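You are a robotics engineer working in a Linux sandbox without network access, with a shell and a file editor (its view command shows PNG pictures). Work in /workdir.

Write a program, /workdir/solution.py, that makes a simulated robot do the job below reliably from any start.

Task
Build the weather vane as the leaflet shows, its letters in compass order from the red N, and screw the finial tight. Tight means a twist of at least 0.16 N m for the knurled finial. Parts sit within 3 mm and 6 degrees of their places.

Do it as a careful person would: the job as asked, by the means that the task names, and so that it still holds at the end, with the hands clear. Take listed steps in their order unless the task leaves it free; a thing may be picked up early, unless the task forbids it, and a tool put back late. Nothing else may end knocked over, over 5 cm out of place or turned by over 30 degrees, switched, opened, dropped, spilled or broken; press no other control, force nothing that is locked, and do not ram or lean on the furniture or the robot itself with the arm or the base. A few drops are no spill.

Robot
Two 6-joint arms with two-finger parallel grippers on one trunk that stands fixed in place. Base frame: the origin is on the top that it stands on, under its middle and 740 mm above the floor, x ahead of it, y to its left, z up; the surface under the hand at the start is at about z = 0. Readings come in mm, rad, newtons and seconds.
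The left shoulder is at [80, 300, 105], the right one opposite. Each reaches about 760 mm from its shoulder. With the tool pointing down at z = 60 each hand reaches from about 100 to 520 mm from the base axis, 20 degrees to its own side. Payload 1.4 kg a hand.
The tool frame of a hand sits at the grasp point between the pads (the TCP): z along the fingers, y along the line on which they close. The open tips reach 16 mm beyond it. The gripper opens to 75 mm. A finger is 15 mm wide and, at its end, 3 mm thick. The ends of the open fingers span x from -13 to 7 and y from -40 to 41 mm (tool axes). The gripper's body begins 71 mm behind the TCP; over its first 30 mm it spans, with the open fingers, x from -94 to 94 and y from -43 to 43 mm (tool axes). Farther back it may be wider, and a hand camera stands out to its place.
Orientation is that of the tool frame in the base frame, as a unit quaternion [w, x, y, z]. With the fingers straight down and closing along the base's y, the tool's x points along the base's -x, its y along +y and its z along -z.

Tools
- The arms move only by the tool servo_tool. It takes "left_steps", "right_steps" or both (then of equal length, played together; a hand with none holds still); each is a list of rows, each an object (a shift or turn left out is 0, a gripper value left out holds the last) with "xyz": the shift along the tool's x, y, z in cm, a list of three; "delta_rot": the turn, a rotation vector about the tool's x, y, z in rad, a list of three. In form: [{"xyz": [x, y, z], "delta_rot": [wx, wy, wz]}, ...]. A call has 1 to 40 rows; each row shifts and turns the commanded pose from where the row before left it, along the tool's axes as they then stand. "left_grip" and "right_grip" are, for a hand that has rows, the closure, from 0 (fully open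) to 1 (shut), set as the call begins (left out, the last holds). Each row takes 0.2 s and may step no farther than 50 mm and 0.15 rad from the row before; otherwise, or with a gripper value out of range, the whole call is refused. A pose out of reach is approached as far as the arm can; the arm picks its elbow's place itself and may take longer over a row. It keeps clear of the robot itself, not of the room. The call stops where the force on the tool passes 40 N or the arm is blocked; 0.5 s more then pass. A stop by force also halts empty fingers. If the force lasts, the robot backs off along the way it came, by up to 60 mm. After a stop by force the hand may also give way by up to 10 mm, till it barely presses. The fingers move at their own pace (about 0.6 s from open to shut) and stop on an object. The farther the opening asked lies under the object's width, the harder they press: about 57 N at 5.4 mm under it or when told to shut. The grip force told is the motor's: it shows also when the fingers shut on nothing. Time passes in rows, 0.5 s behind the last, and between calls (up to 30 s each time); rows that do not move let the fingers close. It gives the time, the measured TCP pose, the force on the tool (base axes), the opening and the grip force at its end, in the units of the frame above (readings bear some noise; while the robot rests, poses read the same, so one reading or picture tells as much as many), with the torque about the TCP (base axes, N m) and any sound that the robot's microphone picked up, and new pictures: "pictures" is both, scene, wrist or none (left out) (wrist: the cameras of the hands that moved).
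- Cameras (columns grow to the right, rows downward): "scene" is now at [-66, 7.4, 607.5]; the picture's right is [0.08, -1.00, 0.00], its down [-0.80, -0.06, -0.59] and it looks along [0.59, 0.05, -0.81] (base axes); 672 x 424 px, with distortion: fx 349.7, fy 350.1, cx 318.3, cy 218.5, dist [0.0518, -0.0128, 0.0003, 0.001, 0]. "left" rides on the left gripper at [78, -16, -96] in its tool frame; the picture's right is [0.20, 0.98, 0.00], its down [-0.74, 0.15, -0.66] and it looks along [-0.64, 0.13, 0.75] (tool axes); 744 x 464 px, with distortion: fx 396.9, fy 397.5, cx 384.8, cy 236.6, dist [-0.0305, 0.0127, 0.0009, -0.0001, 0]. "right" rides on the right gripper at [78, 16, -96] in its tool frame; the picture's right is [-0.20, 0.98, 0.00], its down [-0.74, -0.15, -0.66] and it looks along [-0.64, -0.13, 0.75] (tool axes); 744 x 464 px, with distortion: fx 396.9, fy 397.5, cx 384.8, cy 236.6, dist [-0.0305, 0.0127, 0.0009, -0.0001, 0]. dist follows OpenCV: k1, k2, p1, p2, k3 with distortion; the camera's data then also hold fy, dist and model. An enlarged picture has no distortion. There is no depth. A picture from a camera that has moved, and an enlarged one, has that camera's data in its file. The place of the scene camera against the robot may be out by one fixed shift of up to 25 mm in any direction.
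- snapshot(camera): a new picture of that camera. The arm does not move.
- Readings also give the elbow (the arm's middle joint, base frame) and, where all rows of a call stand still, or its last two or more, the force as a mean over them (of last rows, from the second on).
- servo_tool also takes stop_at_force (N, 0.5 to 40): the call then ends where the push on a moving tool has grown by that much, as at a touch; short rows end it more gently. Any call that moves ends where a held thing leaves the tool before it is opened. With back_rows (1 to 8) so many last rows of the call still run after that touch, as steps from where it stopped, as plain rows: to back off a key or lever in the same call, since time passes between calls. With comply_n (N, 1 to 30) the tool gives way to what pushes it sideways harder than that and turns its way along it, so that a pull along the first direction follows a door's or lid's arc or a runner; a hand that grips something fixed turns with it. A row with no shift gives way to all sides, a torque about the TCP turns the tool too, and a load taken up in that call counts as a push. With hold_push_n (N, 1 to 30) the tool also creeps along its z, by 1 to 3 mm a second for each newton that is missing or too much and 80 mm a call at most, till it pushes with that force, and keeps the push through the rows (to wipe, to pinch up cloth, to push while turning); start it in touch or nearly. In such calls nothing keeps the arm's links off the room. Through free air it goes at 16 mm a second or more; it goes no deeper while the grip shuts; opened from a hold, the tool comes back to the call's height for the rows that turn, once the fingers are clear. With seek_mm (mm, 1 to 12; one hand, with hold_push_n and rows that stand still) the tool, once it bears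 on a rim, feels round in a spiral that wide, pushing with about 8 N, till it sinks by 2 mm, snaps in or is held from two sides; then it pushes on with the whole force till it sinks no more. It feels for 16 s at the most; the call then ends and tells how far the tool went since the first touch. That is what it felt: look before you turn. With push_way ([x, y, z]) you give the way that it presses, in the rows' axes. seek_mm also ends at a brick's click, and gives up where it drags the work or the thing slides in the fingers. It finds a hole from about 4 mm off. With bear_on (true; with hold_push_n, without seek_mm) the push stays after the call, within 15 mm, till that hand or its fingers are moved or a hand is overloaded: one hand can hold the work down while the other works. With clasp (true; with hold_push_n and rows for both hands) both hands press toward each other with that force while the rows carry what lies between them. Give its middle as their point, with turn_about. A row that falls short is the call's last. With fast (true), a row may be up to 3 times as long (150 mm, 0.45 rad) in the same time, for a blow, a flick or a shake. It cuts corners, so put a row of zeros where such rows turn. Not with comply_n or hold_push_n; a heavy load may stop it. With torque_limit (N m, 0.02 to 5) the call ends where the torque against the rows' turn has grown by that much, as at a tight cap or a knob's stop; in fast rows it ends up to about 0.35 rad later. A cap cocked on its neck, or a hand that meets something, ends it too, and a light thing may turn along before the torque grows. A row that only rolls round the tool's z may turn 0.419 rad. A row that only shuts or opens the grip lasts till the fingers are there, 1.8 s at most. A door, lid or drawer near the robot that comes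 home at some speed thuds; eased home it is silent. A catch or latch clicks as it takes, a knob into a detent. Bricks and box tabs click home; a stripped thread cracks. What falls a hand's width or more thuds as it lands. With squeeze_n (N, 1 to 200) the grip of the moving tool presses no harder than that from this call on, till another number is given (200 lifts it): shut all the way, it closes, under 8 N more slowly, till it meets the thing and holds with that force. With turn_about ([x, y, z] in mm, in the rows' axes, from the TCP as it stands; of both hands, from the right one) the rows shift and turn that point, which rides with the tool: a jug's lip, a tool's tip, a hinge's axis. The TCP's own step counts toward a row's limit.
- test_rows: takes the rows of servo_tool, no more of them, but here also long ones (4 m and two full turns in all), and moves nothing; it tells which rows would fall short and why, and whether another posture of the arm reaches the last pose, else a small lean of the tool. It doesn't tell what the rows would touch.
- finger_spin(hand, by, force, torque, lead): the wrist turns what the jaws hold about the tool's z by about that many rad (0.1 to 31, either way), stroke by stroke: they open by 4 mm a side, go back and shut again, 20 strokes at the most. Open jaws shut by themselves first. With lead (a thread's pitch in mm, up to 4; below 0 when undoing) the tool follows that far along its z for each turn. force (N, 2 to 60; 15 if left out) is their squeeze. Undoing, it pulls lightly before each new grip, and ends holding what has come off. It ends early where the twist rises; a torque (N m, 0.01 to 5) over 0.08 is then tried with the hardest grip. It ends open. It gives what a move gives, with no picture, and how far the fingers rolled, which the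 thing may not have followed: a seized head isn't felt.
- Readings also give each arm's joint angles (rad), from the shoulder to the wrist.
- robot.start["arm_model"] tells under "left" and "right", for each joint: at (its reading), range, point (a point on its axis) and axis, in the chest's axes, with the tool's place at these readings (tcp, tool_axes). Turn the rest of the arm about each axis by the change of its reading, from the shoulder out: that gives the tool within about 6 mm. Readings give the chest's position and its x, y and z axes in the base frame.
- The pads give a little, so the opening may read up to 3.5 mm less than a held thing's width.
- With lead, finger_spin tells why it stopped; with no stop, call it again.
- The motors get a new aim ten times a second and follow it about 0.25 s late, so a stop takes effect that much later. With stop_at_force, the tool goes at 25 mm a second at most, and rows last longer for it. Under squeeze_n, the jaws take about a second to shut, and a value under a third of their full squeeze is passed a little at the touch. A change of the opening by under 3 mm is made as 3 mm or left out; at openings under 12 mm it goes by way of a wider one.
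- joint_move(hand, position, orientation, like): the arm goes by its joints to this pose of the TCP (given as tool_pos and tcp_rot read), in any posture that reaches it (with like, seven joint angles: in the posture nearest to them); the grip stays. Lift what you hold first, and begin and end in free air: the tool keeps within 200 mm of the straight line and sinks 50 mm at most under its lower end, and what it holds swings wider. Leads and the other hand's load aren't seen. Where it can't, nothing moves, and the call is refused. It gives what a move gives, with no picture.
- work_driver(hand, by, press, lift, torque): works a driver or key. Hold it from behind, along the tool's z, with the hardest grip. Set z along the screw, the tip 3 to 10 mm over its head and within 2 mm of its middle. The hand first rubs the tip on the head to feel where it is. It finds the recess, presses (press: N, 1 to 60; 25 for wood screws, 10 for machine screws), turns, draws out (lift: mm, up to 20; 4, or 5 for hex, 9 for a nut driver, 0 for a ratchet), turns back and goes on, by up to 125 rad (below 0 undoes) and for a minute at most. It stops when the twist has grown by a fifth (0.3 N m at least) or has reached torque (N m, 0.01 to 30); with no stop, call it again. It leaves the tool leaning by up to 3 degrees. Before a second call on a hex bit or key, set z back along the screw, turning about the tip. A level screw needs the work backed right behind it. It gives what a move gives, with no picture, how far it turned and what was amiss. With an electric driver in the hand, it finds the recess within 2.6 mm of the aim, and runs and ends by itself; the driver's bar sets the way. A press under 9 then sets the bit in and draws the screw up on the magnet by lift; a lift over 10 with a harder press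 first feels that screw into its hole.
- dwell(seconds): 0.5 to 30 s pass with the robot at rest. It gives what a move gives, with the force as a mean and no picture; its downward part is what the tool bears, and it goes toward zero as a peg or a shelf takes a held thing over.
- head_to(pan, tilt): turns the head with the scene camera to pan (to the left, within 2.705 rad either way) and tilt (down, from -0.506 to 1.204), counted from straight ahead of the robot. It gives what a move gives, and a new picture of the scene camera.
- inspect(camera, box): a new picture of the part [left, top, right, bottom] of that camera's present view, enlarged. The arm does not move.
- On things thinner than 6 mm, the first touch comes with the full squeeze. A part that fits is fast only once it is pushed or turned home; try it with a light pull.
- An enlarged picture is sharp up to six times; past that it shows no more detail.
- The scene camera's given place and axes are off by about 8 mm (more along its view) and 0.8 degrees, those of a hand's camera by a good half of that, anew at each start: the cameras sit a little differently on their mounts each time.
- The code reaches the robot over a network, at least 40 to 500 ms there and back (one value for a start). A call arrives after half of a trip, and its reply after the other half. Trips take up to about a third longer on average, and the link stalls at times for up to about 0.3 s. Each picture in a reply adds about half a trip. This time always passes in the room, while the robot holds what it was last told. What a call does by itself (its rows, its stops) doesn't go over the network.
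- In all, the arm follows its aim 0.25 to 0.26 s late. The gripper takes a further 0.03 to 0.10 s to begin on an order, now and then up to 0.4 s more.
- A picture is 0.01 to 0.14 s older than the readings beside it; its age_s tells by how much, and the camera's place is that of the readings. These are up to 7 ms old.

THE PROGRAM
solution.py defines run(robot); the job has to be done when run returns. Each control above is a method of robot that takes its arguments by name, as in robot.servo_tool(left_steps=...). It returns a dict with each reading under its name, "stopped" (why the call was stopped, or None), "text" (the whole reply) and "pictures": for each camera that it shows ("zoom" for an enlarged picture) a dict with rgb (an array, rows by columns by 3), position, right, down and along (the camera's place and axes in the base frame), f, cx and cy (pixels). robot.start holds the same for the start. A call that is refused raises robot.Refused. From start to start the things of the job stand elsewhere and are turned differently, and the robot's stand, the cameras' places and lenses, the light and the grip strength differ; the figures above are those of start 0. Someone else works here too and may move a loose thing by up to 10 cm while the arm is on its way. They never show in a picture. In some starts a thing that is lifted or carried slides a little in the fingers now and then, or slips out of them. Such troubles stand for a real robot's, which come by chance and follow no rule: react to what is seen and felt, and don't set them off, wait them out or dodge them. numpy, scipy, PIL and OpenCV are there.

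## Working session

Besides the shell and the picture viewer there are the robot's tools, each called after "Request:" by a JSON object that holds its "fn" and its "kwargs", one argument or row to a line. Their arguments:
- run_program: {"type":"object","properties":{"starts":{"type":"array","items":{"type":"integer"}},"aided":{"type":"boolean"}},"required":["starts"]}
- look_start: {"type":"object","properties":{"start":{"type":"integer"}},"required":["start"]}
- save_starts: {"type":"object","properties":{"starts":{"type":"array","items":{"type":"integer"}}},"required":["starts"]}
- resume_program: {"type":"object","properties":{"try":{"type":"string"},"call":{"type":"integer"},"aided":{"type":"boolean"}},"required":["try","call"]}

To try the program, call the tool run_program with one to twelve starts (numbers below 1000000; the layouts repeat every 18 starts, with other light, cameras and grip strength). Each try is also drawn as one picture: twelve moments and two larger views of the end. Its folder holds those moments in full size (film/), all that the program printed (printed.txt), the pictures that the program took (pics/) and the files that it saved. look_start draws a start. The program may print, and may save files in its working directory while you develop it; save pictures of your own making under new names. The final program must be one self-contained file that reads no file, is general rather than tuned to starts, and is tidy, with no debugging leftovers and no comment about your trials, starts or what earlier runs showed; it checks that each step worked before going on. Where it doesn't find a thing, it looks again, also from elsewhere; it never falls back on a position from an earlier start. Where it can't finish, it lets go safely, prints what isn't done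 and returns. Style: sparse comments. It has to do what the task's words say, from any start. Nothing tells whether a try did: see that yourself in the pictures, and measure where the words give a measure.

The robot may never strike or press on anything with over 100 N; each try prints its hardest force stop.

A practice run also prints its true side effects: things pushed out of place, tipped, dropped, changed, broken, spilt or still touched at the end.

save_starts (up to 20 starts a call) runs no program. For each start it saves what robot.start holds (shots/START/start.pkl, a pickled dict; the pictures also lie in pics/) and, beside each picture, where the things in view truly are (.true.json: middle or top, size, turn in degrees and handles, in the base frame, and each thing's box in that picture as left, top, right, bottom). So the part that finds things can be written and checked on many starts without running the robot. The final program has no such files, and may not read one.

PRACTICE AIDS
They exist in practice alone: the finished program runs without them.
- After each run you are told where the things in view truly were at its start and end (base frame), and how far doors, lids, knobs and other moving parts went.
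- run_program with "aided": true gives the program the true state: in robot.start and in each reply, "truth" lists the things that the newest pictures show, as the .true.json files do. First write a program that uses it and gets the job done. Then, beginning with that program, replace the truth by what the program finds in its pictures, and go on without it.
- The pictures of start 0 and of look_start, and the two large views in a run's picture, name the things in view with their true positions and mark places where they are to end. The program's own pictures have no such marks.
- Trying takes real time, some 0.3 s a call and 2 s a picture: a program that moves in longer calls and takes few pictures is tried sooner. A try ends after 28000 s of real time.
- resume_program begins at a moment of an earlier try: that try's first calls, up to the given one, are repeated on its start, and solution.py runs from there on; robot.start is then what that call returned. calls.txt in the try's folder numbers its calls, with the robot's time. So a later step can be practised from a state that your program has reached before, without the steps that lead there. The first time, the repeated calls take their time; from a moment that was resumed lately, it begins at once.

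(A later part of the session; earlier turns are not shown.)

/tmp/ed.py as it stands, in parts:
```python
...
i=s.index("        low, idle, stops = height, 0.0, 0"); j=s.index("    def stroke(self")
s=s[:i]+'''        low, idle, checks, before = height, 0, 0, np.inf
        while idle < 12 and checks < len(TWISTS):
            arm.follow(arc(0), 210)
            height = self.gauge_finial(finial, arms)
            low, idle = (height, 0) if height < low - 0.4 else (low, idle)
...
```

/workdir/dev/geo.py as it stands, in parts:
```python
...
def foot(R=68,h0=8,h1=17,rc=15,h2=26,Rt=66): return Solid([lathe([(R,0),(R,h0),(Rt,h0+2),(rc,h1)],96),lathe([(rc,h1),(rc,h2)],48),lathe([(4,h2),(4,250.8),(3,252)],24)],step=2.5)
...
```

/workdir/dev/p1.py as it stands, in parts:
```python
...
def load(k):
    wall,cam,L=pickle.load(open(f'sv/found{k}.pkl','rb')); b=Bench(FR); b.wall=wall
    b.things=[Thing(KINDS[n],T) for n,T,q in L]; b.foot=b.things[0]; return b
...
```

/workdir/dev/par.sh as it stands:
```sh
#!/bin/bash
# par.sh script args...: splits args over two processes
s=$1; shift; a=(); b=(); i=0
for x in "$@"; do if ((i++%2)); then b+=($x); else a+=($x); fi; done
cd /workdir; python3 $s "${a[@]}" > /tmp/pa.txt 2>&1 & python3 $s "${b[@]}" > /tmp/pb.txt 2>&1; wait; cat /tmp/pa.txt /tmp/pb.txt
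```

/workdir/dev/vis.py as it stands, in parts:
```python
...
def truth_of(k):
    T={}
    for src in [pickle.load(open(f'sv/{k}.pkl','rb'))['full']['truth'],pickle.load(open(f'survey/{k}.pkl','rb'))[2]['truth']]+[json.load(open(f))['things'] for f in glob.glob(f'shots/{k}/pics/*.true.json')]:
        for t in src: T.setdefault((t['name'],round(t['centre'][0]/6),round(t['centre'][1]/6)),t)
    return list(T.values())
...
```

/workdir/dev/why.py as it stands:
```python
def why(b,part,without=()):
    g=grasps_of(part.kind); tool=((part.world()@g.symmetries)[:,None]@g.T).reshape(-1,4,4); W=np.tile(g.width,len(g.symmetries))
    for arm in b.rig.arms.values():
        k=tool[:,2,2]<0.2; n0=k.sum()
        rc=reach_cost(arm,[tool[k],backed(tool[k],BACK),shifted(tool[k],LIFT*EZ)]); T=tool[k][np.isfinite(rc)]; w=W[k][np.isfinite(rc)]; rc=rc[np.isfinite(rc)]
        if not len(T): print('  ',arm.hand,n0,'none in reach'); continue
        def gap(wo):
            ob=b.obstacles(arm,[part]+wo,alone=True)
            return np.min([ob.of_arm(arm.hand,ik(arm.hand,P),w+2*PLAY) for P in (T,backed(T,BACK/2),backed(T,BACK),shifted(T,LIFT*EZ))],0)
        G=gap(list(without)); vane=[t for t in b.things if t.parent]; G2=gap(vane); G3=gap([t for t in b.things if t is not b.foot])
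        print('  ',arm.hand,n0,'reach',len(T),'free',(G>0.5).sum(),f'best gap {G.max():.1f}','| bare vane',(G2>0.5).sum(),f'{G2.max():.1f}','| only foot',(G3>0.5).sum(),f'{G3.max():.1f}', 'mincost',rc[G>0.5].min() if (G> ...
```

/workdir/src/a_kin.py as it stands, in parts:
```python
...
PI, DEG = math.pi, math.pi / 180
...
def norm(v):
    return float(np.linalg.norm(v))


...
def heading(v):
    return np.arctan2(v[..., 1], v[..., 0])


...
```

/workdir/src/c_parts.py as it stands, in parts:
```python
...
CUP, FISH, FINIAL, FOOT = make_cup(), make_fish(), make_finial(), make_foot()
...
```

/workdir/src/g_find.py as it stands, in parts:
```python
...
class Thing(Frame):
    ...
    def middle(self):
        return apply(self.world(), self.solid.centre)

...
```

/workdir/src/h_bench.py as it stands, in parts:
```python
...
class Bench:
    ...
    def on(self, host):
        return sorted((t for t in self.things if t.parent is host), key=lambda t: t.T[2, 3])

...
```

View /tmp/m.png

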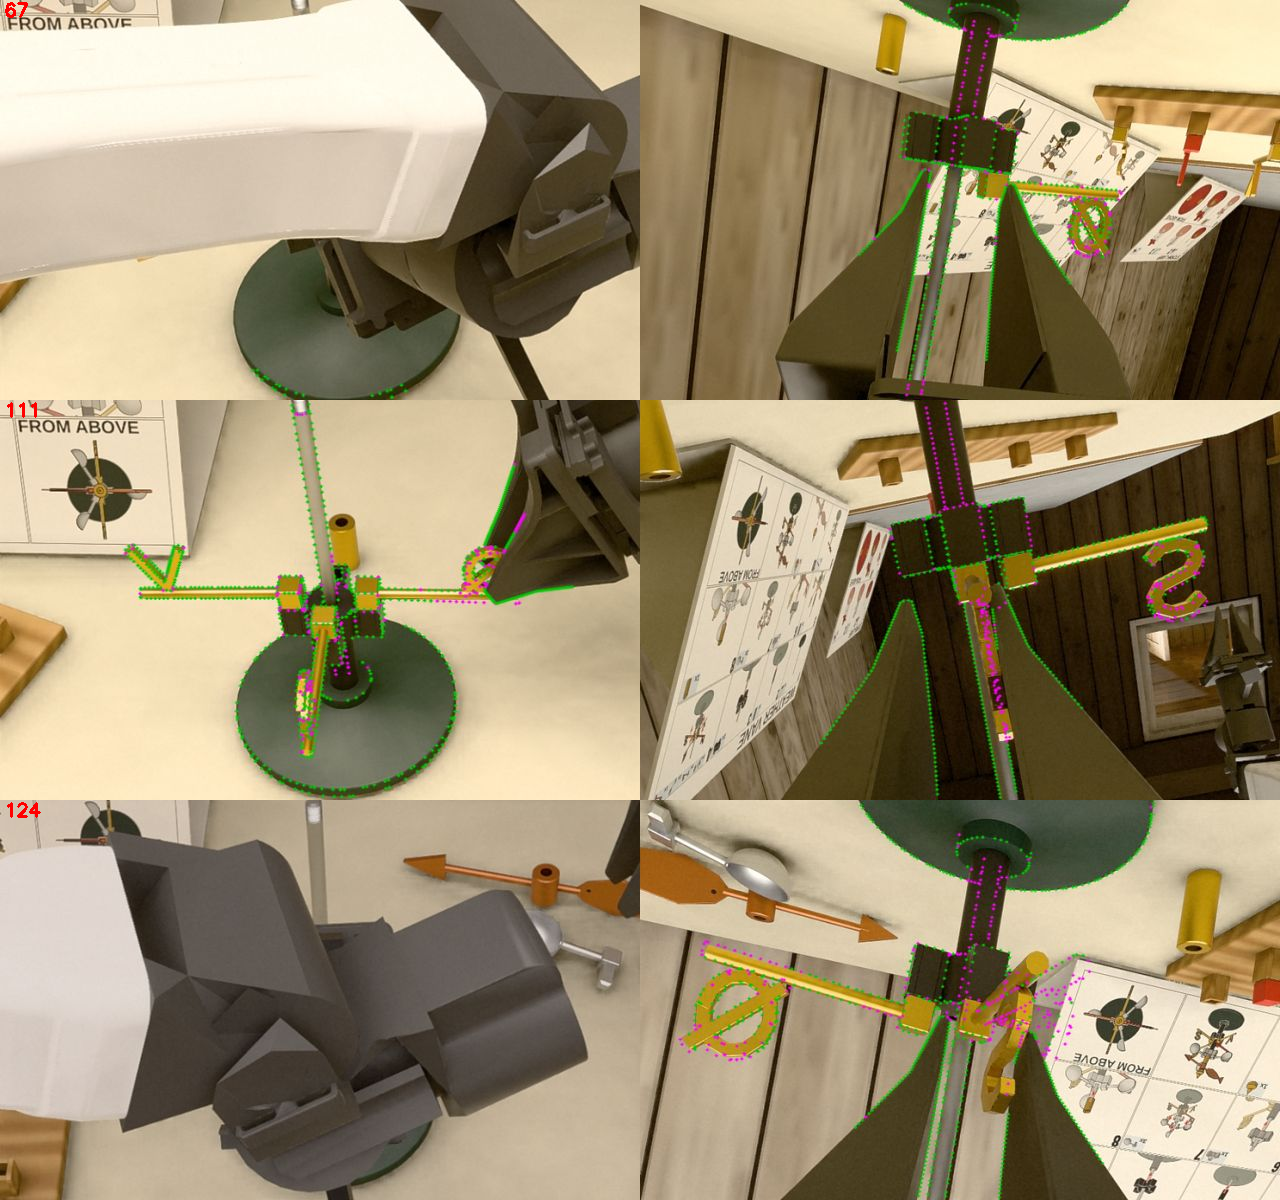

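```bash
cd /workdir && sed -n 40,114p src/b_solid.py; sed -n 1,175p src/g_find.py
```

```text
def rod(x0, x1, z, r):
    return lathe([(r, x0), (r, x1)], 20, pose((0, 0, z), ry(PI / 2)))


def plate(outline, thick):
    return Piece([(x, y, z) for x, z in outline for y in (-thick / 2, thick / 2)])


def stroke(a, b, width, thick):
    a, b = vec(*a), vec(*b)
    t = unit(b - a)
    n = vec(-t[1], t[0]) * width / 2
    return plate([a - n, a + n, b + n, b - n], thick)


class Solid:
    """Convex pieces, plus outlines (points, normal) drawn on their faces, such as the mouths of holes."""

    def __init__(self, pieces, marks=(), step=1.2):
        self.pieces = pieces
        self.points = np.vstack([p.points for p in pieces])
        self.centre = (self.points.min(0) + self.points.max(0)) / 2
        self.radius = float(np.linalg.norm(self.points - self.centre, axis=1).max())
        sets = [p.edges + (np.full(len(p.edges[0]), i),) for i, p in enumerate(pieces)]
        for loop, n in marks:
            loop = np.asarray(loop, float)
            owner = int(np.argmin([abs(p.depth(loop).max()) for p in pieces]))
            n = np.broadcast_to(n, loop.shape)
            sets.append((loop, np.roll(loop, 1, 0), n, n, np.full(len(loop), owner)))
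        a, b, na, nb, owner = (np.concatenate(x) for x in zip(*sets))
        length = np.linalg.norm(b - a, axis=1)
        count = np.maximum(1, np.round(length / step)).astype(int)
        e = np.repeat(np.arange(len(a)), count)
        s = (np.arange(len(e)) - np.repeat(np.cumsum(count) - count, count) + 0.5) / count[e]
        P = a[e] + (b - a)[e] * s[:, None]
        keep = np.ones(len(P), bool)
        for i, p in enumerate(pieces):
            keep &= (owner[e] == i) | (p.depth(P) > 0.05)
        e = e[keep]
        self.P, self.tangent = P[keep], ((b - a) / length[:, None])[e]
        self.na, self.nb, self.owner, self.length = na[e], nb[e], owner[e], (length / count)[e]
        bend = (self.na * self.nb).sum(1)
        self.sharp = (bend < 0.75) | (bend > 0.99999)
        self.exact = np.ones(len(e), bool)
        self.da, self.db = (self.na * self.P).sum(1), (self.nb * self.P).sum(1)

    def edges_from(self, eye):
        """Indices of the edge points that face an eye, and which of them lie on the outline."""
        fa, fb = self.na @ eye > self.da, self.nb @ eye > self.db
        rim = fa != fb
        i = np.nonzero((rim | (self.sharp & fa)) & self.exact)[0]
        return i, rim[i]

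    def hides(self, eye, P, owner=None, grow=-0.05):
        hidden = np.zeros(len(P), bool)
        D = eye - P
        dd = (D * D).sum(1)

        def near(c, r):
            t = np.clip(((c - P) * D).sum(1) / dd, 0, 1)
            return ((P + D * t[:, None] - c) ** 2).sum(1) < (r + max(grow, 0)) ** 2

        if not near(self.centre, self.radius).any():
            return hidden
        for k, p in enumerate(self.pieces):
            test = near(p.centre, p.radius) & ~hidden
            if owner is not None:
                test &= owner != k
            i = np.nonzero(test)[0]
            if len(i):
                out = P[i] @ p.planes[:, :3].T + p.planes[:, 3] - grow
                rate = D[i] @ p.planes[:, :3].T + 1e-9
                t = -out / rate
                hidden[i] = np.where(rate < 0, t, 0).max(1) < np.where(rate > 0, t, 1).min(1)
        return hidden


# ---------------------------------------------------------------- finding things

FLAT = (15, 15, 0.7, 0.4, 0.4, 15)
LOOSE = (15, 15, 5, 20, 20, 20)
WIDE_REACHES = (6, 4.5, 3, 2, 1.4, 1.0)


class Thing(Frame):
    def __init__(self, kind, T):
        super().__init__(T, solid=kind.solid)
        self.kind, self.quality, self.proud = kind, 0.0, 0.0
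        self.checked = self.disturbed = False

    def balls(self):
        return np.c_[apply(self.world(), self.kind.balls[:, :3]), self.kind.balls[:, 3]]

    def middle(self):
        return apply(self.world(), self.solid.centre)

    def leans(self):
        up = self.world()[2, :3]
        if self.kind in ROUND:
            return min(abs(math.acos(up[2] * 0.99999) - math.acos(R[2, 2] * 0.99999)) for R in self.kind.rests) > 0.2
        return min(norm(up - R[2]) for R in self.kind.rests) > 0.3

    def attach(self, parent):
        self.T, self.parent = self.world() if parent is None else inv(parent.world()) @ self.world(), parent
        self.expect(self.T, None)


def resting(kind, R, place):
    """The pose with attitude R that touches the table and has its middle over a place."""
    P = kind.solid.points @ R.T
    return pose(np.r_[(place - R @ kind.solid.centre)[:2], -P[:, 2].min()], R)


def stitch(views, f=1000.0):
    """One view from several enlargements of the same camera."""
    low = np.min([-v.centre / v.f for v in views], 0) * f
    size = (np.max([(v.size - 1 - v.centre) / v.f for v in views], 0) * f - low).astype(int)
    rgb = np.zeros((size[1], size[0], 3), np.uint8)
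    for v in views:
        k = f / v.f
        cv2.warpAffine(v.rgb, np.c_[k * np.eye(2), -k * v.centre - low], tuple(size), rgb, cv2.INTER_LINEAR, cv2.BORDER_TRANSPARENT)
    return View(rgb, f, -low, views[0].frame, views[0].blockers)


class Sight:
    """A view of the table, with its pixels sorted by their colour against the table's."""

    def __init__(self, view, wall):
        self.view, self.plain, self.tried = view, {}, {}
        log = np.log(view.smooth + 8)
        small = cv2.resize(log, None, fx=1 / 8, fy=1 / 8, interpolation=cv2.INTER_AREA)
        y, x = np.indices(small.shape[:2]) * 8.0 + 3.5
        T = view.frame.world()
        rays = np.dstack([(np.dstack([x, y]) - view.centre) / view.f, np.ones_like(x)]) @ T[:3, :3].T
        P = T[:3, 3] - rays * T[2, 3] / np.minimum(rays[..., 2:], -0.01)
        x, y = P[..., 0], abs(P[..., 1])
        table = (x > 40) & (x < wall + 25) & (y < 590) & (np.hypot(x, y) > 88) & ((x > 102) | (y < 192))
        pixels = small[table] if table.any() else small.reshape(-1, 3)
        level = np.median(pixels[pixels.sum(1) >= np.percentile(pixels.sum(1), 40)], 0) + 0 * small
        for tolerance in (0.2, 0.12, 0.08, 0.06):
            d = small - level
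            bare = ((abs(d.mean(2)) < tolerance) & (np.ptp(d, axis=2) < 0.6 * tolerance) & table).astype(np.float32)
            level = (cv2.GaussianBlur(bare[..., None] * small, (0, 0), 9) + 0.003 * level) / (cv2.GaussianBlur(bare, (0, 0), 9)[..., None] + 0.003)
        sides = P[ndimage.binary_opening(bare > 0, iterations=2), 1]
        if len(sides):
            table &= (P[..., 1] > sides.min() - 10) & (P[..., 1] < sides.max() + 10)
        size = log.shape[1::-1]
        r, g, b = np.moveaxis(log - cv2.resize(level.astype(np.float32), size), 2, 0)
        light, red, yellow = (r + g) / 2, r - g, g - b
        warm = red - 0.15 * yellow
        self.table = cv2.resize(table.astype(np.uint8), size) & (view.rgb.max(2) > 0)
        for frame, _ in view.blockers:
            for C in [apply(inv(T) @ frame.world(), piece.points) for piece in frame.solid.pieces]:
                if C[:, 2].min() > 5:
                    cv2.fillConvexPoly(self.table, cv2.convexHull(view.pixels(C).astype(np.int32)), 0)
        self.colours = {'dark': (light < -0.85) & (abs(red) < 0.3) & (yellow < 0.9), 'green': (light < -0.5) & (red < -0.07),
                        'red': red > 0.8, 'copper': (warm > 0.32) & (red < 0.85), 'brass': (yellow > 0.55) & (warm < 0.11) & (red > 0.08) & (light > -1.3),
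                        'wood': (yellow > 0.18) & (abs(warm - 0.2) < 0.09) & (light > -1.4),
                        'steel': (yellow + 0.3 * light < -0.065) & (light > -1.1) & (abs(red) < 0.13)}

    def mask(self, balls, spare=1.5):
        out = np.zeros(self.table.shape, np.uint8)
        C = apply(inv(self.view.frame.world()), balls[:, :3])
        for u, z, r in zip(self.view.pixels(C), C[:, 2], balls[:, 3]):
            if z > 2 * r and abs(u).max() < 1e4:
                cv2.circle(out, (int(u[0]), int(u[1])), int((r + spare) / z * self.view.f) + 1, 1, -1)
        return out > 0

    def free(self, colour, known, hidden):
        """Where a colour shows that known things don't explain; from some sides copper looks like wood."""
        def masked(things, spare):
            return self.mask(np.vstack([hidden] + [t.balls() for t in things]), spare)

        paint = self.colours[colour] | (self.colours['wood'] & ~masked(known, 4) if colour == 'copper' else False)
        return paint & (self.table > 0) & ~masked([t for t in known if t.kind.colour != 'wood'], 1.5)

    def silhouettes(self, colour):
        """A view that shows only where a colour is."""
        if colour not in self.plain:
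            mask = cv2.medianBlur(self.colours[colour].astype(np.uint8) * 200, 7)
            self.plain[colour] = View(np.dstack([mask] * 3), self.view.f, self.view.centre, self.view.frame, self.view.blockers, 0.0)
        return self.plain[colour]

    def mm(self, u):
        return norm(self.view.on_level(u, 15) - self.view.frame.world()[:3, 3]) / self.view.f

    def seeds(self, free, blur, count):
        """The middles of the largest patches in a mask."""
        mm = 4 * self.mm(self.view.size / 2)
        small = cv2.resize(free.astype(np.float32), None, fx=0.25, fy=0.25, interpolation=cv2.INTER_AREA)
        density = cv2.GaussianBlur(small, (0, 0), blur / mm) - cv2.GaussianBlur(small, (0, 0), 3 * blur / mm)
        peaks = np.argwhere((density >= ndimage.maximum_filter(density, int(2.5 * blur / mm) | 1)) & (density > 0.05))
        return [p[::-1] * 4.0 + 1.5 for p in sorted(peaks, key=lambda p: -density[tuple(p)])[:count]]

    def fill(self, thing, others=()):
        """The share of a thing's visible body that has its colour."""
        P, eye = apply(thing.world(), core_of(thing.kind)), self.view.frame.world()[:3, 3]
        seen = self.view.inside(self.view.project(P))
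        for other in list(others) + [f for f, _ in self.view.blockers]:
            O = inv(other.world())
            seen &= ~other.solid.hides(apply(O, eye), apply(O, P), grow=0.5)
        u = self.view.project(P[seen]).round().astype(int)
        colours = [thing.kind.colour] + ['wood'] * (thing.kind is FISH)
        return float(np.any([self.colours[c][u[:, 1], u[:, 0]] for c in colours], 0).mean()) if len(u) else 0.0

    def guesses(self, kind, seed, free, attitudes):
        """The poses near a seed, one for each of the best attitudes, whose body lies on its colour and outline on edges."""
        view, mm, size = self.view, self.mm(seed), kind.solid.radius
        yaws = np.arange(0, 2 * PI, min(0.26, 8 / size))
        poses = []
        for R in attitudes:
            T = resting(kind, R, np.zeros(3))
            place = view.on_level(seed, apply(T, kind.solid.centre)[2]) * (1, 1, 0)
            upright = abs(R[2, 2]) > 0.999
            poses.append(pose(place, rz(yaws[yaws < (kind.period if upright else 2 * PI)])) @ T)
        poses = np.concatenate(poses)
        scale = max(1, round(max(1.3, size / 45) / mm))
        reach = int(min(0.75 * size, 60) / mm / scale) + 2
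        paint = cv2.resize(free.astype(np.float32), None, fx=1 / scale, fy=1 / scale, interpolation=cv2.INTER_AREA)
        cells = ((view.project(apply(poses, core_of(kind))) + 0.5) / scale).astype(int)

        def painted(cells, d, paint):
            x = np.clip(cells[..., :1] + d, 0, paint.shape[1] - 1)
            y = np.clip(cells[..., 1:] + d, 0, paint.shape[0] - 1)
            return paint[y[..., None], x[..., None, :]].mean(-3)

        d = np.arange(-reach, reach + 1)
        soft = cv2.GaussianBlur(paint, (0, 0), 1.2)
        rough = np.concatenate([painted(cells[k:k + 200], d[::3], soft).max((1, 2)) for k in range(0, len(cells), 200)])
        found = []
        for k in np.argsort(-rough)[:70]:
            thing = Thing(kind, poses[k])
            outline = Outline(view, thing, most=140)
            if len(outline.P) > 10:
                around = ((outline.u + outline.normal * (1.5 / mm + 1.5 * scale))[outline.rim] + 0.5) / scale
                score = (outline.scores(scale, reach) / outline.weight.sum() + 0.35 * painted(cells[k], d, paint)
                         - 0.35 * painted(around.astype(int), d, paint))
                y, x = np.unravel_index(score.argmax(), score.shape)
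                middle = thing.middle()
                shift = view.on_level(view.project(middle) + vec(d[x], d[y]) * scale, middle[2]) - middle
                found.append((score.max(), shifted(poses[k], shift)))
        return [T for _, T in sorted(found, key=lambda f: -f[0])]

    def judge(self, thing, others, sigma, reaches=WIDE_REACHES, search=0.0):
        """Fits a thing to the view and rates the result."""
        falls = thing.kind.leans and others is not None
        near = [o for o in others or [] if o is not thing]
        if falls:
            settle(thing, self.view.frame.world()[:3, 3], near)
        pivot = Frame(pose(thing.middle()), sigma=sigma)
```

```bash
cd /workdir && sed -n 175,333p src/g_find.py
```

```text
        pivot = Frame(pose(thing.middle()), sigma=sigma)
        thing.attach(pivot)
        if thing.kind.colour in ('wood', 'green'):
            Fit([self.silhouettes(thing.kind.colour)], [thing], reaches=reaches[:-1], most=160, others=near)
            reaches = reaches[-2:]
        fit = Fit([self.view], [thing], search, reaches, 160, others=near)
        thing.attach(None)
        if falls:
            settle(thing, self.view.frame.world()[:3, 3], near)
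            fit = Fit([self.view], [thing], reaches=reaches[-2:], most=160, others=near, loose={thing: (3, 3, 0.2, 0.5, 0.5, 2)})
        thing.quality = self.quality(fit.outlines[0], near)
        return thing

    def quality(self, outline, others):
        shown = outline.weight.sum() / max(outline.whole, 1.0)
        return outline.support() * min(1.0, 0.6 + 0.65 * self.fill(outline.body, others)) * min(1.0, 0.4 + 1.5 * shown)

    def rate(self, thing, free, others):
        """A thing's quality, less for colour that it leaves unexplained and for leaning on nothing."""
        u, mm = self.view.project(thing.middle()), self.mm(self.view.project(thing.middle()))
        r = (thing.solid.radius + 40) / mm
        low, high = np.clip(u - r, 0, self.view.size - 2).astype(int), np.clip(u + r, 2, self.view.size).astype(int)
        paint = free[low[1]:high[1], low[0]:high[0]]
        shape = np.ones(paint.shape, np.uint8)
        for piece in thing.solid.pieces:
            cv2.fillConvexPoly(shape, cv2.convexHull((self.view.project(apply(thing.world(), piece.points)) - low).round().astype(np.int32)), 0)
        away = np.minimum(cv2.distanceTransform(shape, cv2.DIST_L2, 3), 1e3) * mm
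        spill = 6 if thing.kind.colour == 'steel' else 3
        rating = thing.quality * (0.55 + 0.45 * paint[away < spill].sum() / (paint[away < 26].sum() + 1))
        if thing.leans():
            balls = thing.balls()
            gap = min([ball_gaps(balls[None, :, :3], balls[:, 3], o.balls()).min() for o in others] + [FAR])
            rating -= 0.02 if gap < 8 else 0.15
        return rating if paint[away < 2].sum() > 0.2 * (away < 0.5).sum() else 0.0

    def best(self, kind, seed, free, others, leaning):
        """Ratings and poses for a thing of a kind near a seed, the likeliest first."""
        attitudes, sigma = (kind.leans, LOOSE) if leaning else (kind.rests, FLAT if kind not in (FISH, CUP) else (15, 15, 1.5, 3, 3, 15))
        things = [self.judge(Thing(kind, T), others, sigma) for T in self.guesses(kind, seed, free, attitudes)[:12 if leaning else 6]]
        found = sorted([(self.rate(t, free, others), t) for t in things], key=lambda f: -f[0])
        rng = np.random.default_rng(0)
        for k in range(16 if leaning and found and found[0][0] > 0.3 else 0):
            start = found[k % 2 % len(found)][1]
            thing = self.judge(Thing(kind, turning(rot(rng.normal(0, 0.2, 3)), start.middle()) @ start.T), others, sigma)
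            found = sorted(found + [(self.rate(thing, free, others), thing)], key=lambda f: -f[0])
        return found

    def hunt(self, kinds, known, hidden, leaning, least):
        """Looks for things of one colour among the patches that no known thing explains; best matches first."""
        kinds, found = list(kinds), []
        while kinds:
            free = self.free(kinds[0].colour, known + found, hidden)
            options = []
            for seed in self.seeds(free, 8.0, 2 * len(kinds) + 3):
                near = [t for t in known + found if norm(self.view.project(t.middle()) - seed) * self.mm(seed) < t.solid.radius + 140]
                for key in [(kind, way, *(seed // 8), len(near)) for kind in dict.fromkeys(kinds) for way in {False, leaning}]:
                    if key not in self.tried:
                        self.tried[key] = self.best(key[0], seed, free, near, key[1])[:1]
                    options += [(self.rate(thing, free, near), thing) for _, thing in self.tried[key]]
            rating, thing = max(options, key=lambda o: o[0], default=(0, None))
            if rating < least:
                break
            thing.quality = rating
            found.append(thing)
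            kinds.remove(thing.kind)
        return found


def settle(thing, eye, others):
    """Slides a thing along the line of sight till it lies on the table or on other things."""
    away = unit(thing.middle() - eye)
    P = apply(thing.T, thing.solid.P[::5])
    slide = -P[:, 2].min() / away[2]
    near = [(inv(o.world()), piece) for o in others if o.kind.colour in ('wood', 'green') for piece in o.solid.pieces
            if norm(apply(o.world(), piece.centre) - thing.middle()) < piece.radius + thing.solid.radius]
    for back in np.arange(0, 50, 2.0):
        if all(piece.depth(apply(T, P + (slide - back) * away)).min() > -1.0 for T, piece in near):
            thing.T = shifted(thing.T, (slide - back) * away)
            return


def core_of(kind):
    """Some points spread through the body of a kind."""
    balls = kind.balls[kind.balls[:, 2] < 60]
    return balls[np.linspace(0, len(balls) - 1, min(len(balls), 40)).astype(int), :3]


def find_wall(view):
    """How far ahead the table ends."""
    x, y = grid(np.arange(560, 1000, 4.0), np.linspace(-420, -60, 13))
    u = np.clip(view.project(np.c_[x, y, 0 * x]), 0, view.size - 1).astype(int)
    level = np.median(view.smooth[u[:, 1], u[:, 0], 2].reshape(-1, 13), 1)
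    return float(x[::13][np.argmax(level[:-3] - level[3:]) + 1])


def find_leaflet(view, wall):
    found = []
    for x, y, yaw in zip(*grid(wall - vec(200, 260), np.arange(-450, 560, 80), np.arange(-15, 16, 3) * DEG)):
        thing = Thing(LEAFLET, pose((x, y, 0), rz(yaw)))
        outline = Outline(view, thing, most=150, self_hiding=False)
        if len(outline.P) > 10:
            score = outline.scores(2, 12)
            j, i = np.unravel_index(score.argmax(), score.shape)
            middle = thing.middle()
            thing.T = shifted(thing.T, view.on_level(view.project(middle) + vec(i - 12, j - 12) * 2, middle[2]) - middle)
            found.append((score.max(), thing))
    best = [t for _, t in sorted(found, key=lambda f: -f[0])[:8]]
    for thing in best:
        thing.expect(thing.T, (30, 30, 2, 0.3, 2, 8))
        thing.quality = Fit([view], [thing], reaches=(14, 10, 7, 5, 3), most=200).support()
        thing.expect(thing.T, None)
    return max(best, key=lambda t: t.quality)


def letters_in(sight, T, kinds):
    """The letters that stand in the sockets of a rack at pose T."""
    options = [(sight.judge(Thing(kind, T @ pose(seat, ry(0.04))), None, (4, 4, 1, 2, 2, 3), WIDE_REACHES[2:], 7), k)
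               for kind in kinds for k, seat in enumerate(RACK_SEATS)]
    found = {}
    for thing, k in sorted(options, key=lambda o: -o[0].quality):
        if thing.quality > 0.42 and k not in found and all(t.kind is not thing.kind for t in found.values()):
            found[k] = thing
    return list(found.values())


def find_racks(sight, known, hidden, kinds):
    """Both racks, and the letters in the one that holds them."""
    cell = 4.0
    x, y = np.mgrid[0:800:cell, -600:600:cell]
    u = sight.view.project(np.dstack([x, y, 0 * x + 8])).astype(np.float32)
    wood = cv2.remap((sight.colours['wood'] * sight.table * ~sight.mask(hidden)).astype(np.float32), u[..., 0], u[..., 1], cv2.INTER_LINEAR)
    yaws, spots = np.arange(0, 180, 2) * DEG, np.dstack([*np.mgrid[-36:37, -36:37] * cell, np.zeros((73, 73))])
    boards = [np.clip((vec(54, 129, 9) - abs(spots @ rz(yaw))).min(2) / cell, 0, 1) for yaw in yaws]
    cover = np.array([cv2.filter2D(wood, -1, board / board.sum(), borderType=cv2.BORDER_CONSTANT) for board in boards])
    found = []
    for _ in range(2):
        k, i, j = np.unravel_index(cover.argmax(), cover.shape)
        if cover[k, i, j] > 0.5:
            racks = [sight.judge(Thing(CUP_RACK, pose((x[i, j], y[i, j], 0), rz(yaws[k] + turn))), known, FLAT) for turn in (0, PI)]
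            letters, rack = max(((letters_in(sight, r.T, kinds), r) for r in racks), key=lambda o: sum(t.quality for t in o[0]) + o[1].quality)
            found += [sight.judge(Thing(LETTER_RACK, rack.T), letters, FLAT) if letters else rack] + letters
        cover[:, np.hypot(x - x[i, j], y - y[i, j]) < 100] = 0
    return found


def calibrate_scene(view, things, search):
    """Corrects the scene camera by the arms' base plates and by things that stand flat on the table."""
    plates = [Frame(pose(BASE[hand]), sigma=(30, 30, 0.1, 0.1, 0.1, 2), solid=BASE_PLATE) for hand in SIDE]
    for plate_frame in plates:
        Fit([view], [plate_frame], search, (3, 2, 1.5))
    for thing in things:
        thing.expect(pose(thing.T[:3, 3] * (1, 1, 0), rz(heading(thing.T[:3, 0]))), (40, 40, 0.3, 0.1, 0.1, 10))
    view.frame.expect(pose(), (15, 15, 15, 1, 1, 1))
    for slack in (8, 2, 0.5):
        for plate_frame in plates:
            plate_frame.expect(plate_frame.mean, (slack, slack, 0.1, 0.1, 0.1, slack / 4))
        Fit([view], plates + things, reaches=(slack / 3 + 2, 1.5), most=200)
    for frame in things + [view.frame]:
        frame.expect(frame.T, None)
```

```bash
cd /workdir && cat > /tmp/t.py <<'EOF'
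exec(open('/workdir/dev/p1.py').read().split("if __name__")[0]); exec(open('/workdir/dev/why.py').read())
for k,kinds in ((1,(FISH,CUP)),(2,(FISH,)),(10,(FISH,)),(13,(FINIAL,)),(12,(CUP,)),(16,(CUP,))):
    b=load(k); print('==',k,b.foot.T[:2,3].round(),b.wall,[ (t.kind.name[:4],*t.T[:2,3].round()) for t in b.things if t.kind.colour=='wood'])
    for part in b.on(None):
        if part.kind in kinds:
            print(part.kind.name,part.T[:3,3].round(),part.T[2,:3].round(2),round(heading(part.T[:3,0])/DEG)); why(b,part)
EOF
python3 /tmp/t.py
```

```text
== 1 [381.  16.] 776.0 [('cup ', np.float64(419.0), np.float64(-267.0)), ('lett', np.float64(346.0), np.float64(339.0))]
wind cup [ 248. -329.    7.] [0.2  0.98 0.03] 92
   left 460 reach 17 free 0 best gap -38.4 | bare vane 0 -38.4 | only foot 0 -38.4 mincost 
   right 460 reach 91 free 82 best gap 8.5 | bare vane 82 8.5 | only foot 82 8.5 mincost 0.0
wind cup [401. 130.   7.] [0.2  0.98 0.02] 149
   left 458 reach 103 free 45 best gap 8.6 | bare vane 45 8.6 | only foot 47 8.6 mincost 0.0
   right 458 reach 88 free 11 best gap 4.3 | bare vane 11 4.3 | only foot 11 4.3 mincost 0.0
fish pointer [495.  12.  10.] [-0.01  1.    0.01] 91
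   left 546 reach 124 free 6 best gap 2.1 | bare vane 6 2.1 | only foot 9 4.0 mincost 0.0
   right 546 reach 61 free 0 best gap 0.3 | bare vane 0 0.3 | only foot 0 0.3 mincost 
wind cup [ 495. -288.   26.] [0.06 1.   0.04] 35
   left 460 reach 73 free 0 best gap -3.0 | bare vane 0 -3.0 | only foot 3 11.9 mincost 
   right 460 reach 86 free 0 best gap -3.0 | bare vane 0 -3.0 | only foot 79 23.0 mincost 
== 2 [220.  79.] 728.0 [('lett', np.float64(340.0), np.float64(304.0)), ('cup ', np.float64(391.0), np.float64(-222.0))]
fish pointer [ 521. -206.   24.] [-0.    0.78 -0.63] 74
   left 490 reach 141 free 1 best gap 1.5 | bare vane 1 1.5 | only foot 1 1.5 mincost 0.8006807800341936
   right 490 reach 100 free 39 best gap 8.3 | bare vane 39 8.3 | only foot 46 8.4 mincost 0.0
== 10 [195.  18.] 728.0 [('cup ', np.float64(475.0), np.float64(-295.0)), ('lett', np.float64(334.0), np.float64(206.0))]
fish pointer [ 637. -313.   35.] [-0.15  0.02 -0.99] 2
   left 473 none in reach
   right 473 reach 13 free 3 best gap 10.7 | bare vane 3 10.7 | only foot 5 10.7 mincost 0.0
== 13 [307. 105.] 716.0 [('cup ', np.float64(333.0), np.float64(-221.0)), ('lett', np.float64(310.0), np.float64(299.0))]
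finial [516.  76.  14.] [ 1. -0.  0.] 159
   left 2268 reach 276 free 14 best gap 5.5 | bare vane 14 5.5 | only foot 14 5.5 mincost 0.0
   right 2268 reach 346 free 0 best gap -2.2 | bare vane 0 -2.2 | only foot 0 -2.2 mincost 
== 12 [184. 118.] 780.0 [('cup ', np.float64(396.0), np.float64(-191.0)), ('lett', np.float64(397.0), np.float64(377.0))]
wind cup [334. -65.   7.] [0.19 0.98 0.02] 133
   left 462 reach 106 free 17 best gap 5.0 | bare vane 17 5.0 | only foot 18 5.0 mincost 0.0
   right 462 reach 116 free 80 best gap 8.4 | bare vane 80 8.4 | only foot 88 8.4 mincost 0.0
wind cup [568.  19.   7.] [0.18 0.98 0.03] 149
   left 462 reach 26 free 5 best gap 3.7 | bare vane 5 3.7 | only foot 5 3.7 mincost 0.0
   right 462 reach 78 free 11 best gap 4.2 | bare vane 11 4.2 | only foot 11 4.2 mincost 0.0
wind cup [617. 208.  70.] [-0.9  -0.4   0.18] 115
   left 527 reach 87 free 3 best gap 2.1 | bare vane 3 2.1 | only foot 28 35.0 mincost 0.0
   right 527 reach 21 free 0 best gap -8.5 | bare vane 0 -8.5 | only foot 0 -8.5 mincost 
== 16 [139. 137.] 776.0 [('cup ', np.float64(475.0), np.float64(-119.0)), ('lett', np.float64(390.0), np.float64(459.0))]
wind cup [397.  89.   7.] [0.19 0.98 0.02] 172
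   left 462 reach 116 free 59 best gap 8.3 | bare vane 59 8.3 | only foot 63 8.3 mincost 0.0
   right 462 reach 77 free 31 best gap 6.4 | bare vane 31 6.4 | only foot 32 6.4 mincost 0.0
wind cup [ 283. -216.    7.] [0.21 0.98 0.03] 88
   left 454 reach 54 free 0 best gap -5.3 | bare vane 0 -5.3 | only foot 0 -5.3 mincost 
   right 454 reach 95 free 78 best gap 8.9 | bare vane 78 8.9 | only foot 78 8.9 mincost 0.0
wind cup [606. 266.  72.] [-0.89 -0.43 -0.17] 72
   left 505 reach 71 free 3 best gap 4.2 | bare vane 3 4.2 | only foot 29 35.0 mincost 0.0
   right 505 none in reach
```

```bash
cd /workdir && ls sv | tr '\n' ' '; ls dev | tr '\n' ' '; cat dev/vis.py; for s in 12 16; do python3 - <<EOF
import json,glob
f=sorted(glob.glob('shots/$s/pics/*scene.true.json'))[0]
d=json.load(open(f)); L=d if isinstance(d,list) else d.get('things',d)
for t in L:
    if 'cup' in t['name'] or 'three' in t['name']: print($s,t['name'],t.get('middle'),t.get('size'))
EOF
done
```

```text
0.pkl 1.pkl 10.pkl 11.pkl 12.pkl 13.pkl 14.pkl 15.pkl 16.pkl 17.pkl 2.pkl 3.pkl 4.pkl 5.pkl 6.pkl 7.pkl 8.pkl 9.pkl found0.pkl found1.pkl found10.pkl found11.pkl found12.pkl found13.pkl found14.pkl found15.pkl found16.pkl found17.pkl found2.pkl found3.pkl found4.pkl found5.pkl found6.pkl found7.pkl found8.pkl found9.pkl truecam.pkl an4.py an5.py cams.pkl d1.py d10.py d11.py d12.py d2.py d3.py d4.py d5.py d6.py d7.py d8.py d9.py e1.py e2.py e3.py e4.py e5.py e6.py e7.py fake.py g1.py g2.py g3.py g4.py g5.py geo.py hooks.py lg.sh mont.py ov1.py p1.py p2.py p3.py par.sh r1.py r2.py res.sh rg.sh s1.py s2.py s3.py s4.py s5.py sh.py sub.py t2.py t_err.py t_err2.py t_err3.py t_gauge.py t_kin.py t_part.py t_screw.py und.py vis.py why.py x1.py x2.py xlib.py import os; os.environ["OMP_NUM_THREADS"]="1"; os.environ["OPENBLAS_NUM_THREADS"]="1"
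import sys,pickle,glob,time,json,os
for f in sorted(glob.glob('/workdir/src/*.py')):
    if os.environ.get('UPTO','z')>=os.path.basename(f)[0]: exec(compile(open(f).read(),f,'exec'))
exec(open('/workdir/dev/xlib.py').read())
np.set_printoptions(linewidth=200,suppress=True,precision=2)
def draw(view,bodies,sc=1.0,gam=0.8,fit=None):
    im=cv2.resize((255*(view.rgb[:,:,::-1]/255.)**gam).astype(np.uint8),None,fx=sc,fy=sc,interpolation=cv2.INTER_CUBIC)
    for b in bodies:
        o=Outline(view,b,bodies,3000); o.match(0.6)
        if not len(o.P): continue
        r=o.misses()[0]; good=(o.found>0)&(abs(r)<0.3+0.9*o.mm)
        for u,g in zip(o.u,good):
            cv2.circle(im,tuple(np.int32(((u+0.5)*sc-0.5)*8)),6,(0,200,0) if g else (255,0,255),-1,cv2.LINE_AA,3)
    return im
def mont(ims,cols,path='/tmp/m.png',sc=1.0):
    ims=[cv2.resize(i,None,fx=sc,fy=sc,interpolation=cv2.INTER_AREA) if sc!=1 else i for i in ims]
    h=max(i.shape[0] for i in ims);w=max(i.shape[1] for i in ims)
    W=np.zeros((h*((len(ims)+cols-1)//cols),w*cols,3),np.uint8)
    for j,i in enumerate(ims): W[(j//cols)*h:(j//cols)*h+i.shape[0],(j%cols)*w:(j%cols)*w+i.shape[1]]=i
    cv2.imwrite(path,W)
def ortho(C):
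    C=C.copy(); U,_,V=np.linalg.svd(C[:3,:3]); C[:3,:3]=U@V; return C
def rectify(view,O,A,B,ra,rb,s=5,grid=10,gam=0.55):
    a=np.arange(ra[0],ra[1],1/s);b=np.arange(rb[1],rb[0],-1/s)
    P=O+a[None,:,None]*A+b[:,None,None]*B
    u=view.project(P).astype(np.float32)
    im=cv2.remap((255*(view.rgb[:,:,::-1]/255.)**gam).astype(np.uint8),u[...,0],u[...,1],cv2.INTER_CUBIC)
    ov=im.copy()
    for v in range(int(np.ceil(ra[0]/grid))*grid,int(ra[1]),grid):
        x=int((v-ra[0])*s);cv2.line(ov,(x,0),(x,9999),(0,0,255) if v==0 else (255,200,0),1);cv2.putText(im,str(v),(x+1,10),0,0.35,(0,0,255));cv2.putText(ov,str(v),(x+1,10),0,0.35,(0,0,255))
    for v in range(int(np.ceil(rb[0]/grid))*grid,int(rb[1]),grid):
        y=int((rb[1]-v)*s);cv2.line(ov,(0,y),(9999,y),(0,0,255) if v==0 else (255,200,0),1);cv2.putText(im,str(v),(1,y-1),0,0.35,(0,0,255));cv2.putText(ov,str(v),(1,y-1),0,0.35,(0,0,255))
    return cv2.addWeighted(im,0.6,ov,0.4,0)
def zview(z,frame=None): return View(z['rgb'],z['f'],(z['cx'],z['cy']),frame or Frame(ortho(cam_of(z))))
def stitch0(tiles,frame,f=1000.0):
    lo=np.min([(-c)/ff for rgb,ff,c in tiles],0)*f; hi=np.max([(vec(*rgb.shape[1::-1])-1-c)/ff for rgb,ff,c in tiles],0)*f
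    size=np.floor(hi-lo).astype(int); out=np.zeros((size[1],size[0],3),np.uint8)
    for rgb,ff,c in tiles:
        k=f/ff; M=np.array([[k,0,-c[0]*k-lo[0]],[0,k,-c[1]*k-lo[1]]])
        cv2.warpAffine(rgb,M,tuple(size),out,cv2.INTER_LINEAR,cv2.BORDER_TRANSPARENT)
    return View(out,f,-lo,frame)
def truth_of(k):
    T={}
    for src in [pickle.load(open(f'sv/{k}.pkl','rb'))['full']['truth'],pickle.load(open(f'survey/{k}.pkl','rb'))[2]['truth']]+[json.load(open(f))['things'] for f in glob.glob(f'shots/{k}/pics/*.true.json')]:
        for t in src: T.setdefault((t['name'],round(t['centre'][0]/6),round(t['centre'][1]/6)),t)
    return list(T.values())
def tune(p,st,cost,n=8):
    p=np.array(p,float); st=np.array(st,float); best=cost(p)
    for it in range(n):
        for j in range(len(p)):
            for s in (1,-1):
                moved=False
                while st[j]:
                    q=p.copy(); q[j]+=s*st[j]; c=cost(q)
                    if c<best-1e-4: p,best,moved=q,c,True
                    else: break
                if moved: break
        best=cost(p); st*=0.75
    print(round(best,4),p,flush=True); return p
def miss_cost(F,cap=1.0):
    return np.mean([np.average(np.where(o.found>0,np.minimum(abs(o.misses()[0]),cap),cap),weights=o.weight) for o in F.outlines if len(o.P)])
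12 three-way hub None [49.0, 56.0, 22.0]
12 wind cup None [84.0, 24.0, 46.0]
12 wind cup None [84.0, 24.0, 46.0]
12 wind cup None [84.0, 24.0, 46.0]
16 three-way hub None [49.0, 56.0, 22.0]
16 wind cup None [84.0, 24.0, 46.0]
16 wind cup None [84.0, 24.0, 46.0]
16 wind cup None [84.0, 24.0, 46.0]
16 wind cup rack None [100.0, 250.0, 44.0]
```

```bash
cd /workdir && cat dev/s5.py; cat > dev/s6.py <<'EOF'
exec(open('/workdir/dev/p1.py').read().split("if __name__")[0])
for k in map(int,sys.argv[1:]):
    b=load(k); T=truth_of(k); out=[]
    for t in T:
        d=min(b.things,key=lambda x:norm(x.middle()-t['centre'])); e=norm(d.middle()-t['centre'])
        if e>16 and not any(w in t['name'] for w in ('rack','leaflet')) and t['centre'][2]>-5 and abs(t['centre'][1])<600: out.append(f"{t['name']} {np.round(t['centre'])} (nearest {d.kind.name} {e:.0f})")
    for d in b.things:
        if d.kind.colour not in('wood','paper') and min(norm(d.middle()-t['centre']) for t in T)>20: out.append(f"FALSE? {d.kind.name} {d.middle().round()}")
    print(k,len(b.things),out)
EOF
python3 dev/s6.py $(seq 0 17)
```

```text
exec(open('/workdir/dev/vis.py').read())
d=pickle.load(open('runs/012_start18/survey.pkl','rb'))
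ims=[]
for hand,w,M,rgb,f,c in d['fing'][:3]:
    H=Frame(pose()); m=Frame(M.copy(),H,sigma=(5,5,5,.4,.4,.4)); fs=[Frame(pose((0,s*w/2,0)),H,solid=FINGERS[s]) for s in (1,-1)]
    v=View(rgb,f,c,m); F=Fit([v],fs,search=10); print(hand,w,F.support(),m.offset()[:3],np.degrees(m.offset()[3:]))
    ims.append(draw(v,fs,gam=0.5))
ims.append(d['full']['pictures']['scene']['rgb'][:,:,::-1])
mont(ims,2)
0 18 []
1 18 []
2 18 []
3 17 ['knurled finial [544.  55.  14.] (nearest long sleeve 73)']
4 18 []
5 18 []
6 18 []
7 18 []
8 18 []
9 18 []
10 18 []
11 18 []
12 18 ['wind cup [ 492. -191.   23.] (nearest cup rack 96)', 'FALSE? wind cup [605. 227.  41.]']
13 18 []
14 18 ['wind cup [ 610. -298.    9.] (nearest wind cup 45)', 'FALSE? wind cup [ 646. -292.   35.]']
15 18 []
16 18 ['wind cup [ 627. -141.   11.] (nearest cup rack 154)', 'FALSE? wind cup [606. 287.  42.]']
17 18 []
```

```bash
cd /workdir && cat dev/s4.py | head -30; cat > /tmp/t.py <<'EOF'
exec(open('/workdir/dev/p1.py').read().split("if __name__")[0])
d=pickle.load(open('sv/12.pkl','rb')); print(d.keys(), type(d['full']))
EOF
python3 /tmp/t.py; grep -l "found{" dev/*.py
```

```text
exec(open('/workdir/dev/vis.py').read())
ims=[]
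for k,mode in ((6,'y'),(5,'x')):
    r,z=pickle.load(open(f'runs/005_start4/g{k}.pkl','rb'))
    T=pose(r['right_tool_pos'],qR(r['right_tcp_rot'])); v=zview(z); eye=apply(inv(T),z['position']); print(k,eye,r['right_gripper_width'])
    if mode=='y': ims.append(rectify(v,apply(T,[0,np.sign(eye[1])*40,0]),T[:3,2],T[:3,0],(-130,35),(-115,25),4.5))
    else: ims.append(rectify(v,apply(T,[-20,0,0]),T[:3,2],T[:3,1],(-130,35),(-70,70),4.5))
mont(ims,2)
dict_keys(['start', 'fing', 'full', 'tiles']) <class 'dict'>
dev/d10.py
dev/d12.py
dev/d4.py
dev/d7.py
dev/d8.py
dev/d9.py
dev/p1.py
```

```bash
cd /workdir && cat dev/d4.py; echo ----; cat dev/d12.py
```

```text
exec(open('/workdir/dev/vis.py').read())
def note(*a): pass
def show(*a): pass
KINDS=[LONG_SLEEVE,BRASS_SLEEVE,HUB4,HUB3,CUP,FISH,FINIAL,FOOT,CUP_RACK,LETTER_RACK]+LETTERS
TC=pickle.load(open('/workdir/sv/truecam.pkl','rb'))
def kind_of(name): return [k for k in (CUP_RACK,*KINDS) if k.name in name][0]
def views_of(a):
    if a.isdigit():
        k=int(a); d=pickle.load(open(f'sv/{k}.pkl','rb')); p=d['full']['pictures']['scene']
        head=Frame(camera_pose(p)); cam=Frame(pose(),head); v=stitch0(d['tiles'],cam)
        Km=np.array([[p['f'],0,p['cx']],[0,p['fy'],p['cy']],[0,0,1]]); ov=View(cv2.undistort(p['rgb'],Km,np.array(p['dist'])),p['f'],(p['cx'],p['cy']),cam)
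        return k,ov,v
    L=pickle.load(open(f'runs/{a}/survey.pkl','rb')); cam=Frame(pose(),Frame(L[0][3]))
    return (int(a.split('start')[1])%18,*[View(cv2.imdecode(b,1),f,c,cam) for b,f,c,_ in L])
def score(k,things):
    tr=truth_of(k); out=[]; used=set()
    for t in things:
        if t.kind is LEAFLET: continue
        c=t.middle(); e=min([(norm(c[:2]-x['centre'][:2]),i,x) for i,x in enumerate(tr) if kind_of(x['name']) is t.kind] or [(-1,-1,None)],key=lambda a:a[0])
        if e[2] is None: continue
        tilt=math.degrees(math.acos(np.clip(t.T[2,2],-1,1))); dt=abs(tilt-e[2]['tilt'])
        if e[0]<25: used.add(e[1])
        if e[0]>9 or dt>12 or t.quality<0.52: out.append(f"{t.kind.name[:6]} q{t.quality:.2f} e{e[0]:.0f}"+(f' tilt{tilt:.0f}/{e[2]["tilt"]}' if dt>12 else ''))
    return out+[f"MISS {kind_of(x['name']).name[:6]}{x['centre'][:2]}t{x['tilt']}".replace('.0','') for i,x in enumerate(tr) if i not in used]
if __name__=='__main__':
  for a in sys.argv[1:]:
    t0=time.time(); k,ov,v=views_of(a)
    b=Bench(None); b.interpret(ov,v)
    print(a,len(b.things),f'{time.time()-t0:.0f}s',(f'cam{norm((v.frame.world()-TC[k])[:3,3]):.0f}' if a.isdigit() else ''),' | '.join(score(k,b.things)),flush=True)
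    if a.isdigit(): pickle.dump((b.wall,v.frame.world(),[(t.kind.name,t.world(),t.quality) for t in b.things]),open(f'sv/found{k}.pkl','wb'))
    cv2.imwrite(f'/tmp/d_{a}.jpg',draw(v,b.things))
----
import sys; A=sys.argv[1:]; sys.argv=['x']
exec(open('/workdir/dev/d4.py').read())
ALL={k.name:k for k in KINDS+[LEAFLET]}
ims=[]
for a in A:
    k,ov,v=views_of(a); wall,cam,L=pickle.load(open(f'sv/found{a}.pkl','rb')); v.frame.T=inv(v.frame.parent.T)@cam
    th=[Thing(ALL[n],T) for n,T,q in L]; s=Sight(v,wall); im=draw(v,th,sc=1.5); 
    for x in truth_of(k):
        kd=kind_of(x['name']); e=min([(norm(t.middle()[:2]-x['centre'][:2]),abs(math.degrees(math.acos(np.clip(t.T[2,2],-1,1)))-x['tilt']),q[2]) for t,q in zip(th,L) if t.kind is kd] or [(99,0,0)])
        if e[0]>14 or e[1]>15 or e[2]<0.5:
            u=v.project(np.array(x['centre'],float)); r=int(max(45,kd.solid.radius*1.15/s.mm(u)))
            c=lambda i,z=1:cv2.resize(cv2.getRectSubPix(i,(int(2*r*z),int(2*r*z)),tuple(map(float,u*z))),(200,200),interpolation=cv2.INTER_AREA)
            m=np.dstack([(s.colours[kd.colour]*200+s.table*55).astype(np.uint8)]*3)
            t=np.hstack([c((255*(v.rgb[:,:,::-1]/255.)**.8).astype(np.uint8)),c(im,1.5),c(m)]); cv2.putText(t,f"{a} {kd.name[:6]} t{x['tilt']} z{x['centre'][2]}",(2,12),0,0.45,(0,0,255)); ims.append(t)
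mont(ims,3)
```

```bash
cd /workdir && time dev/par.sh dev/d4.py $(seq 0 17) | sort -n; python3 - <<'EOF'
import cv2,numpy as np
ims=[cv2.imread(f'/tmp/d_{k}.jpg') for k in (12,16)]
print([i.shape for i in ims])
ims=[i[:520,200:1600] for i in ims]
cv2.imwrite('/tmp/m.png',np.vstack(ims))
EOF
```

```text
0 18 21s cam2 
1 18 12s cam4 fish p q0.77 e8 tilt90/3
2 18 16s cam3 wind c q0.60 e134 tilt83/65 | MISS wind c[360, -206]t65
3 17 13s cam1 MISS finial[544, 55]t90
4 18 10s cam4 
5 18 17s cam4 
6 18 15s cam3 
7 18 15s cam3 wind c q0.50 e28 tilt70/90 | MISS wind c[398, -421]t90
8 18 14s cam4 finial q0.65 e4 tilt41/90
9 18 22s cam3 
10 18 15s cam4 
11 18 13s cam3 
12 18 20s cam2 wind c q0.72 e198 | MISS wind c[492, -191]t81
13 18 17s cam3 south  q0.52 e7
14 18 21s cam2 
15 18 33s cam4 
16 18 14s cam2 wind c q0.55 e309 tilt69/90 | MISS wind c[627, -141]t90
17 18 23s cam3 three- q0.55 e10
[(765, 1921, 3), (765, 2008, 3)]
real	2m47.657s
user	5m8.713s
sys	0m2.870s
```

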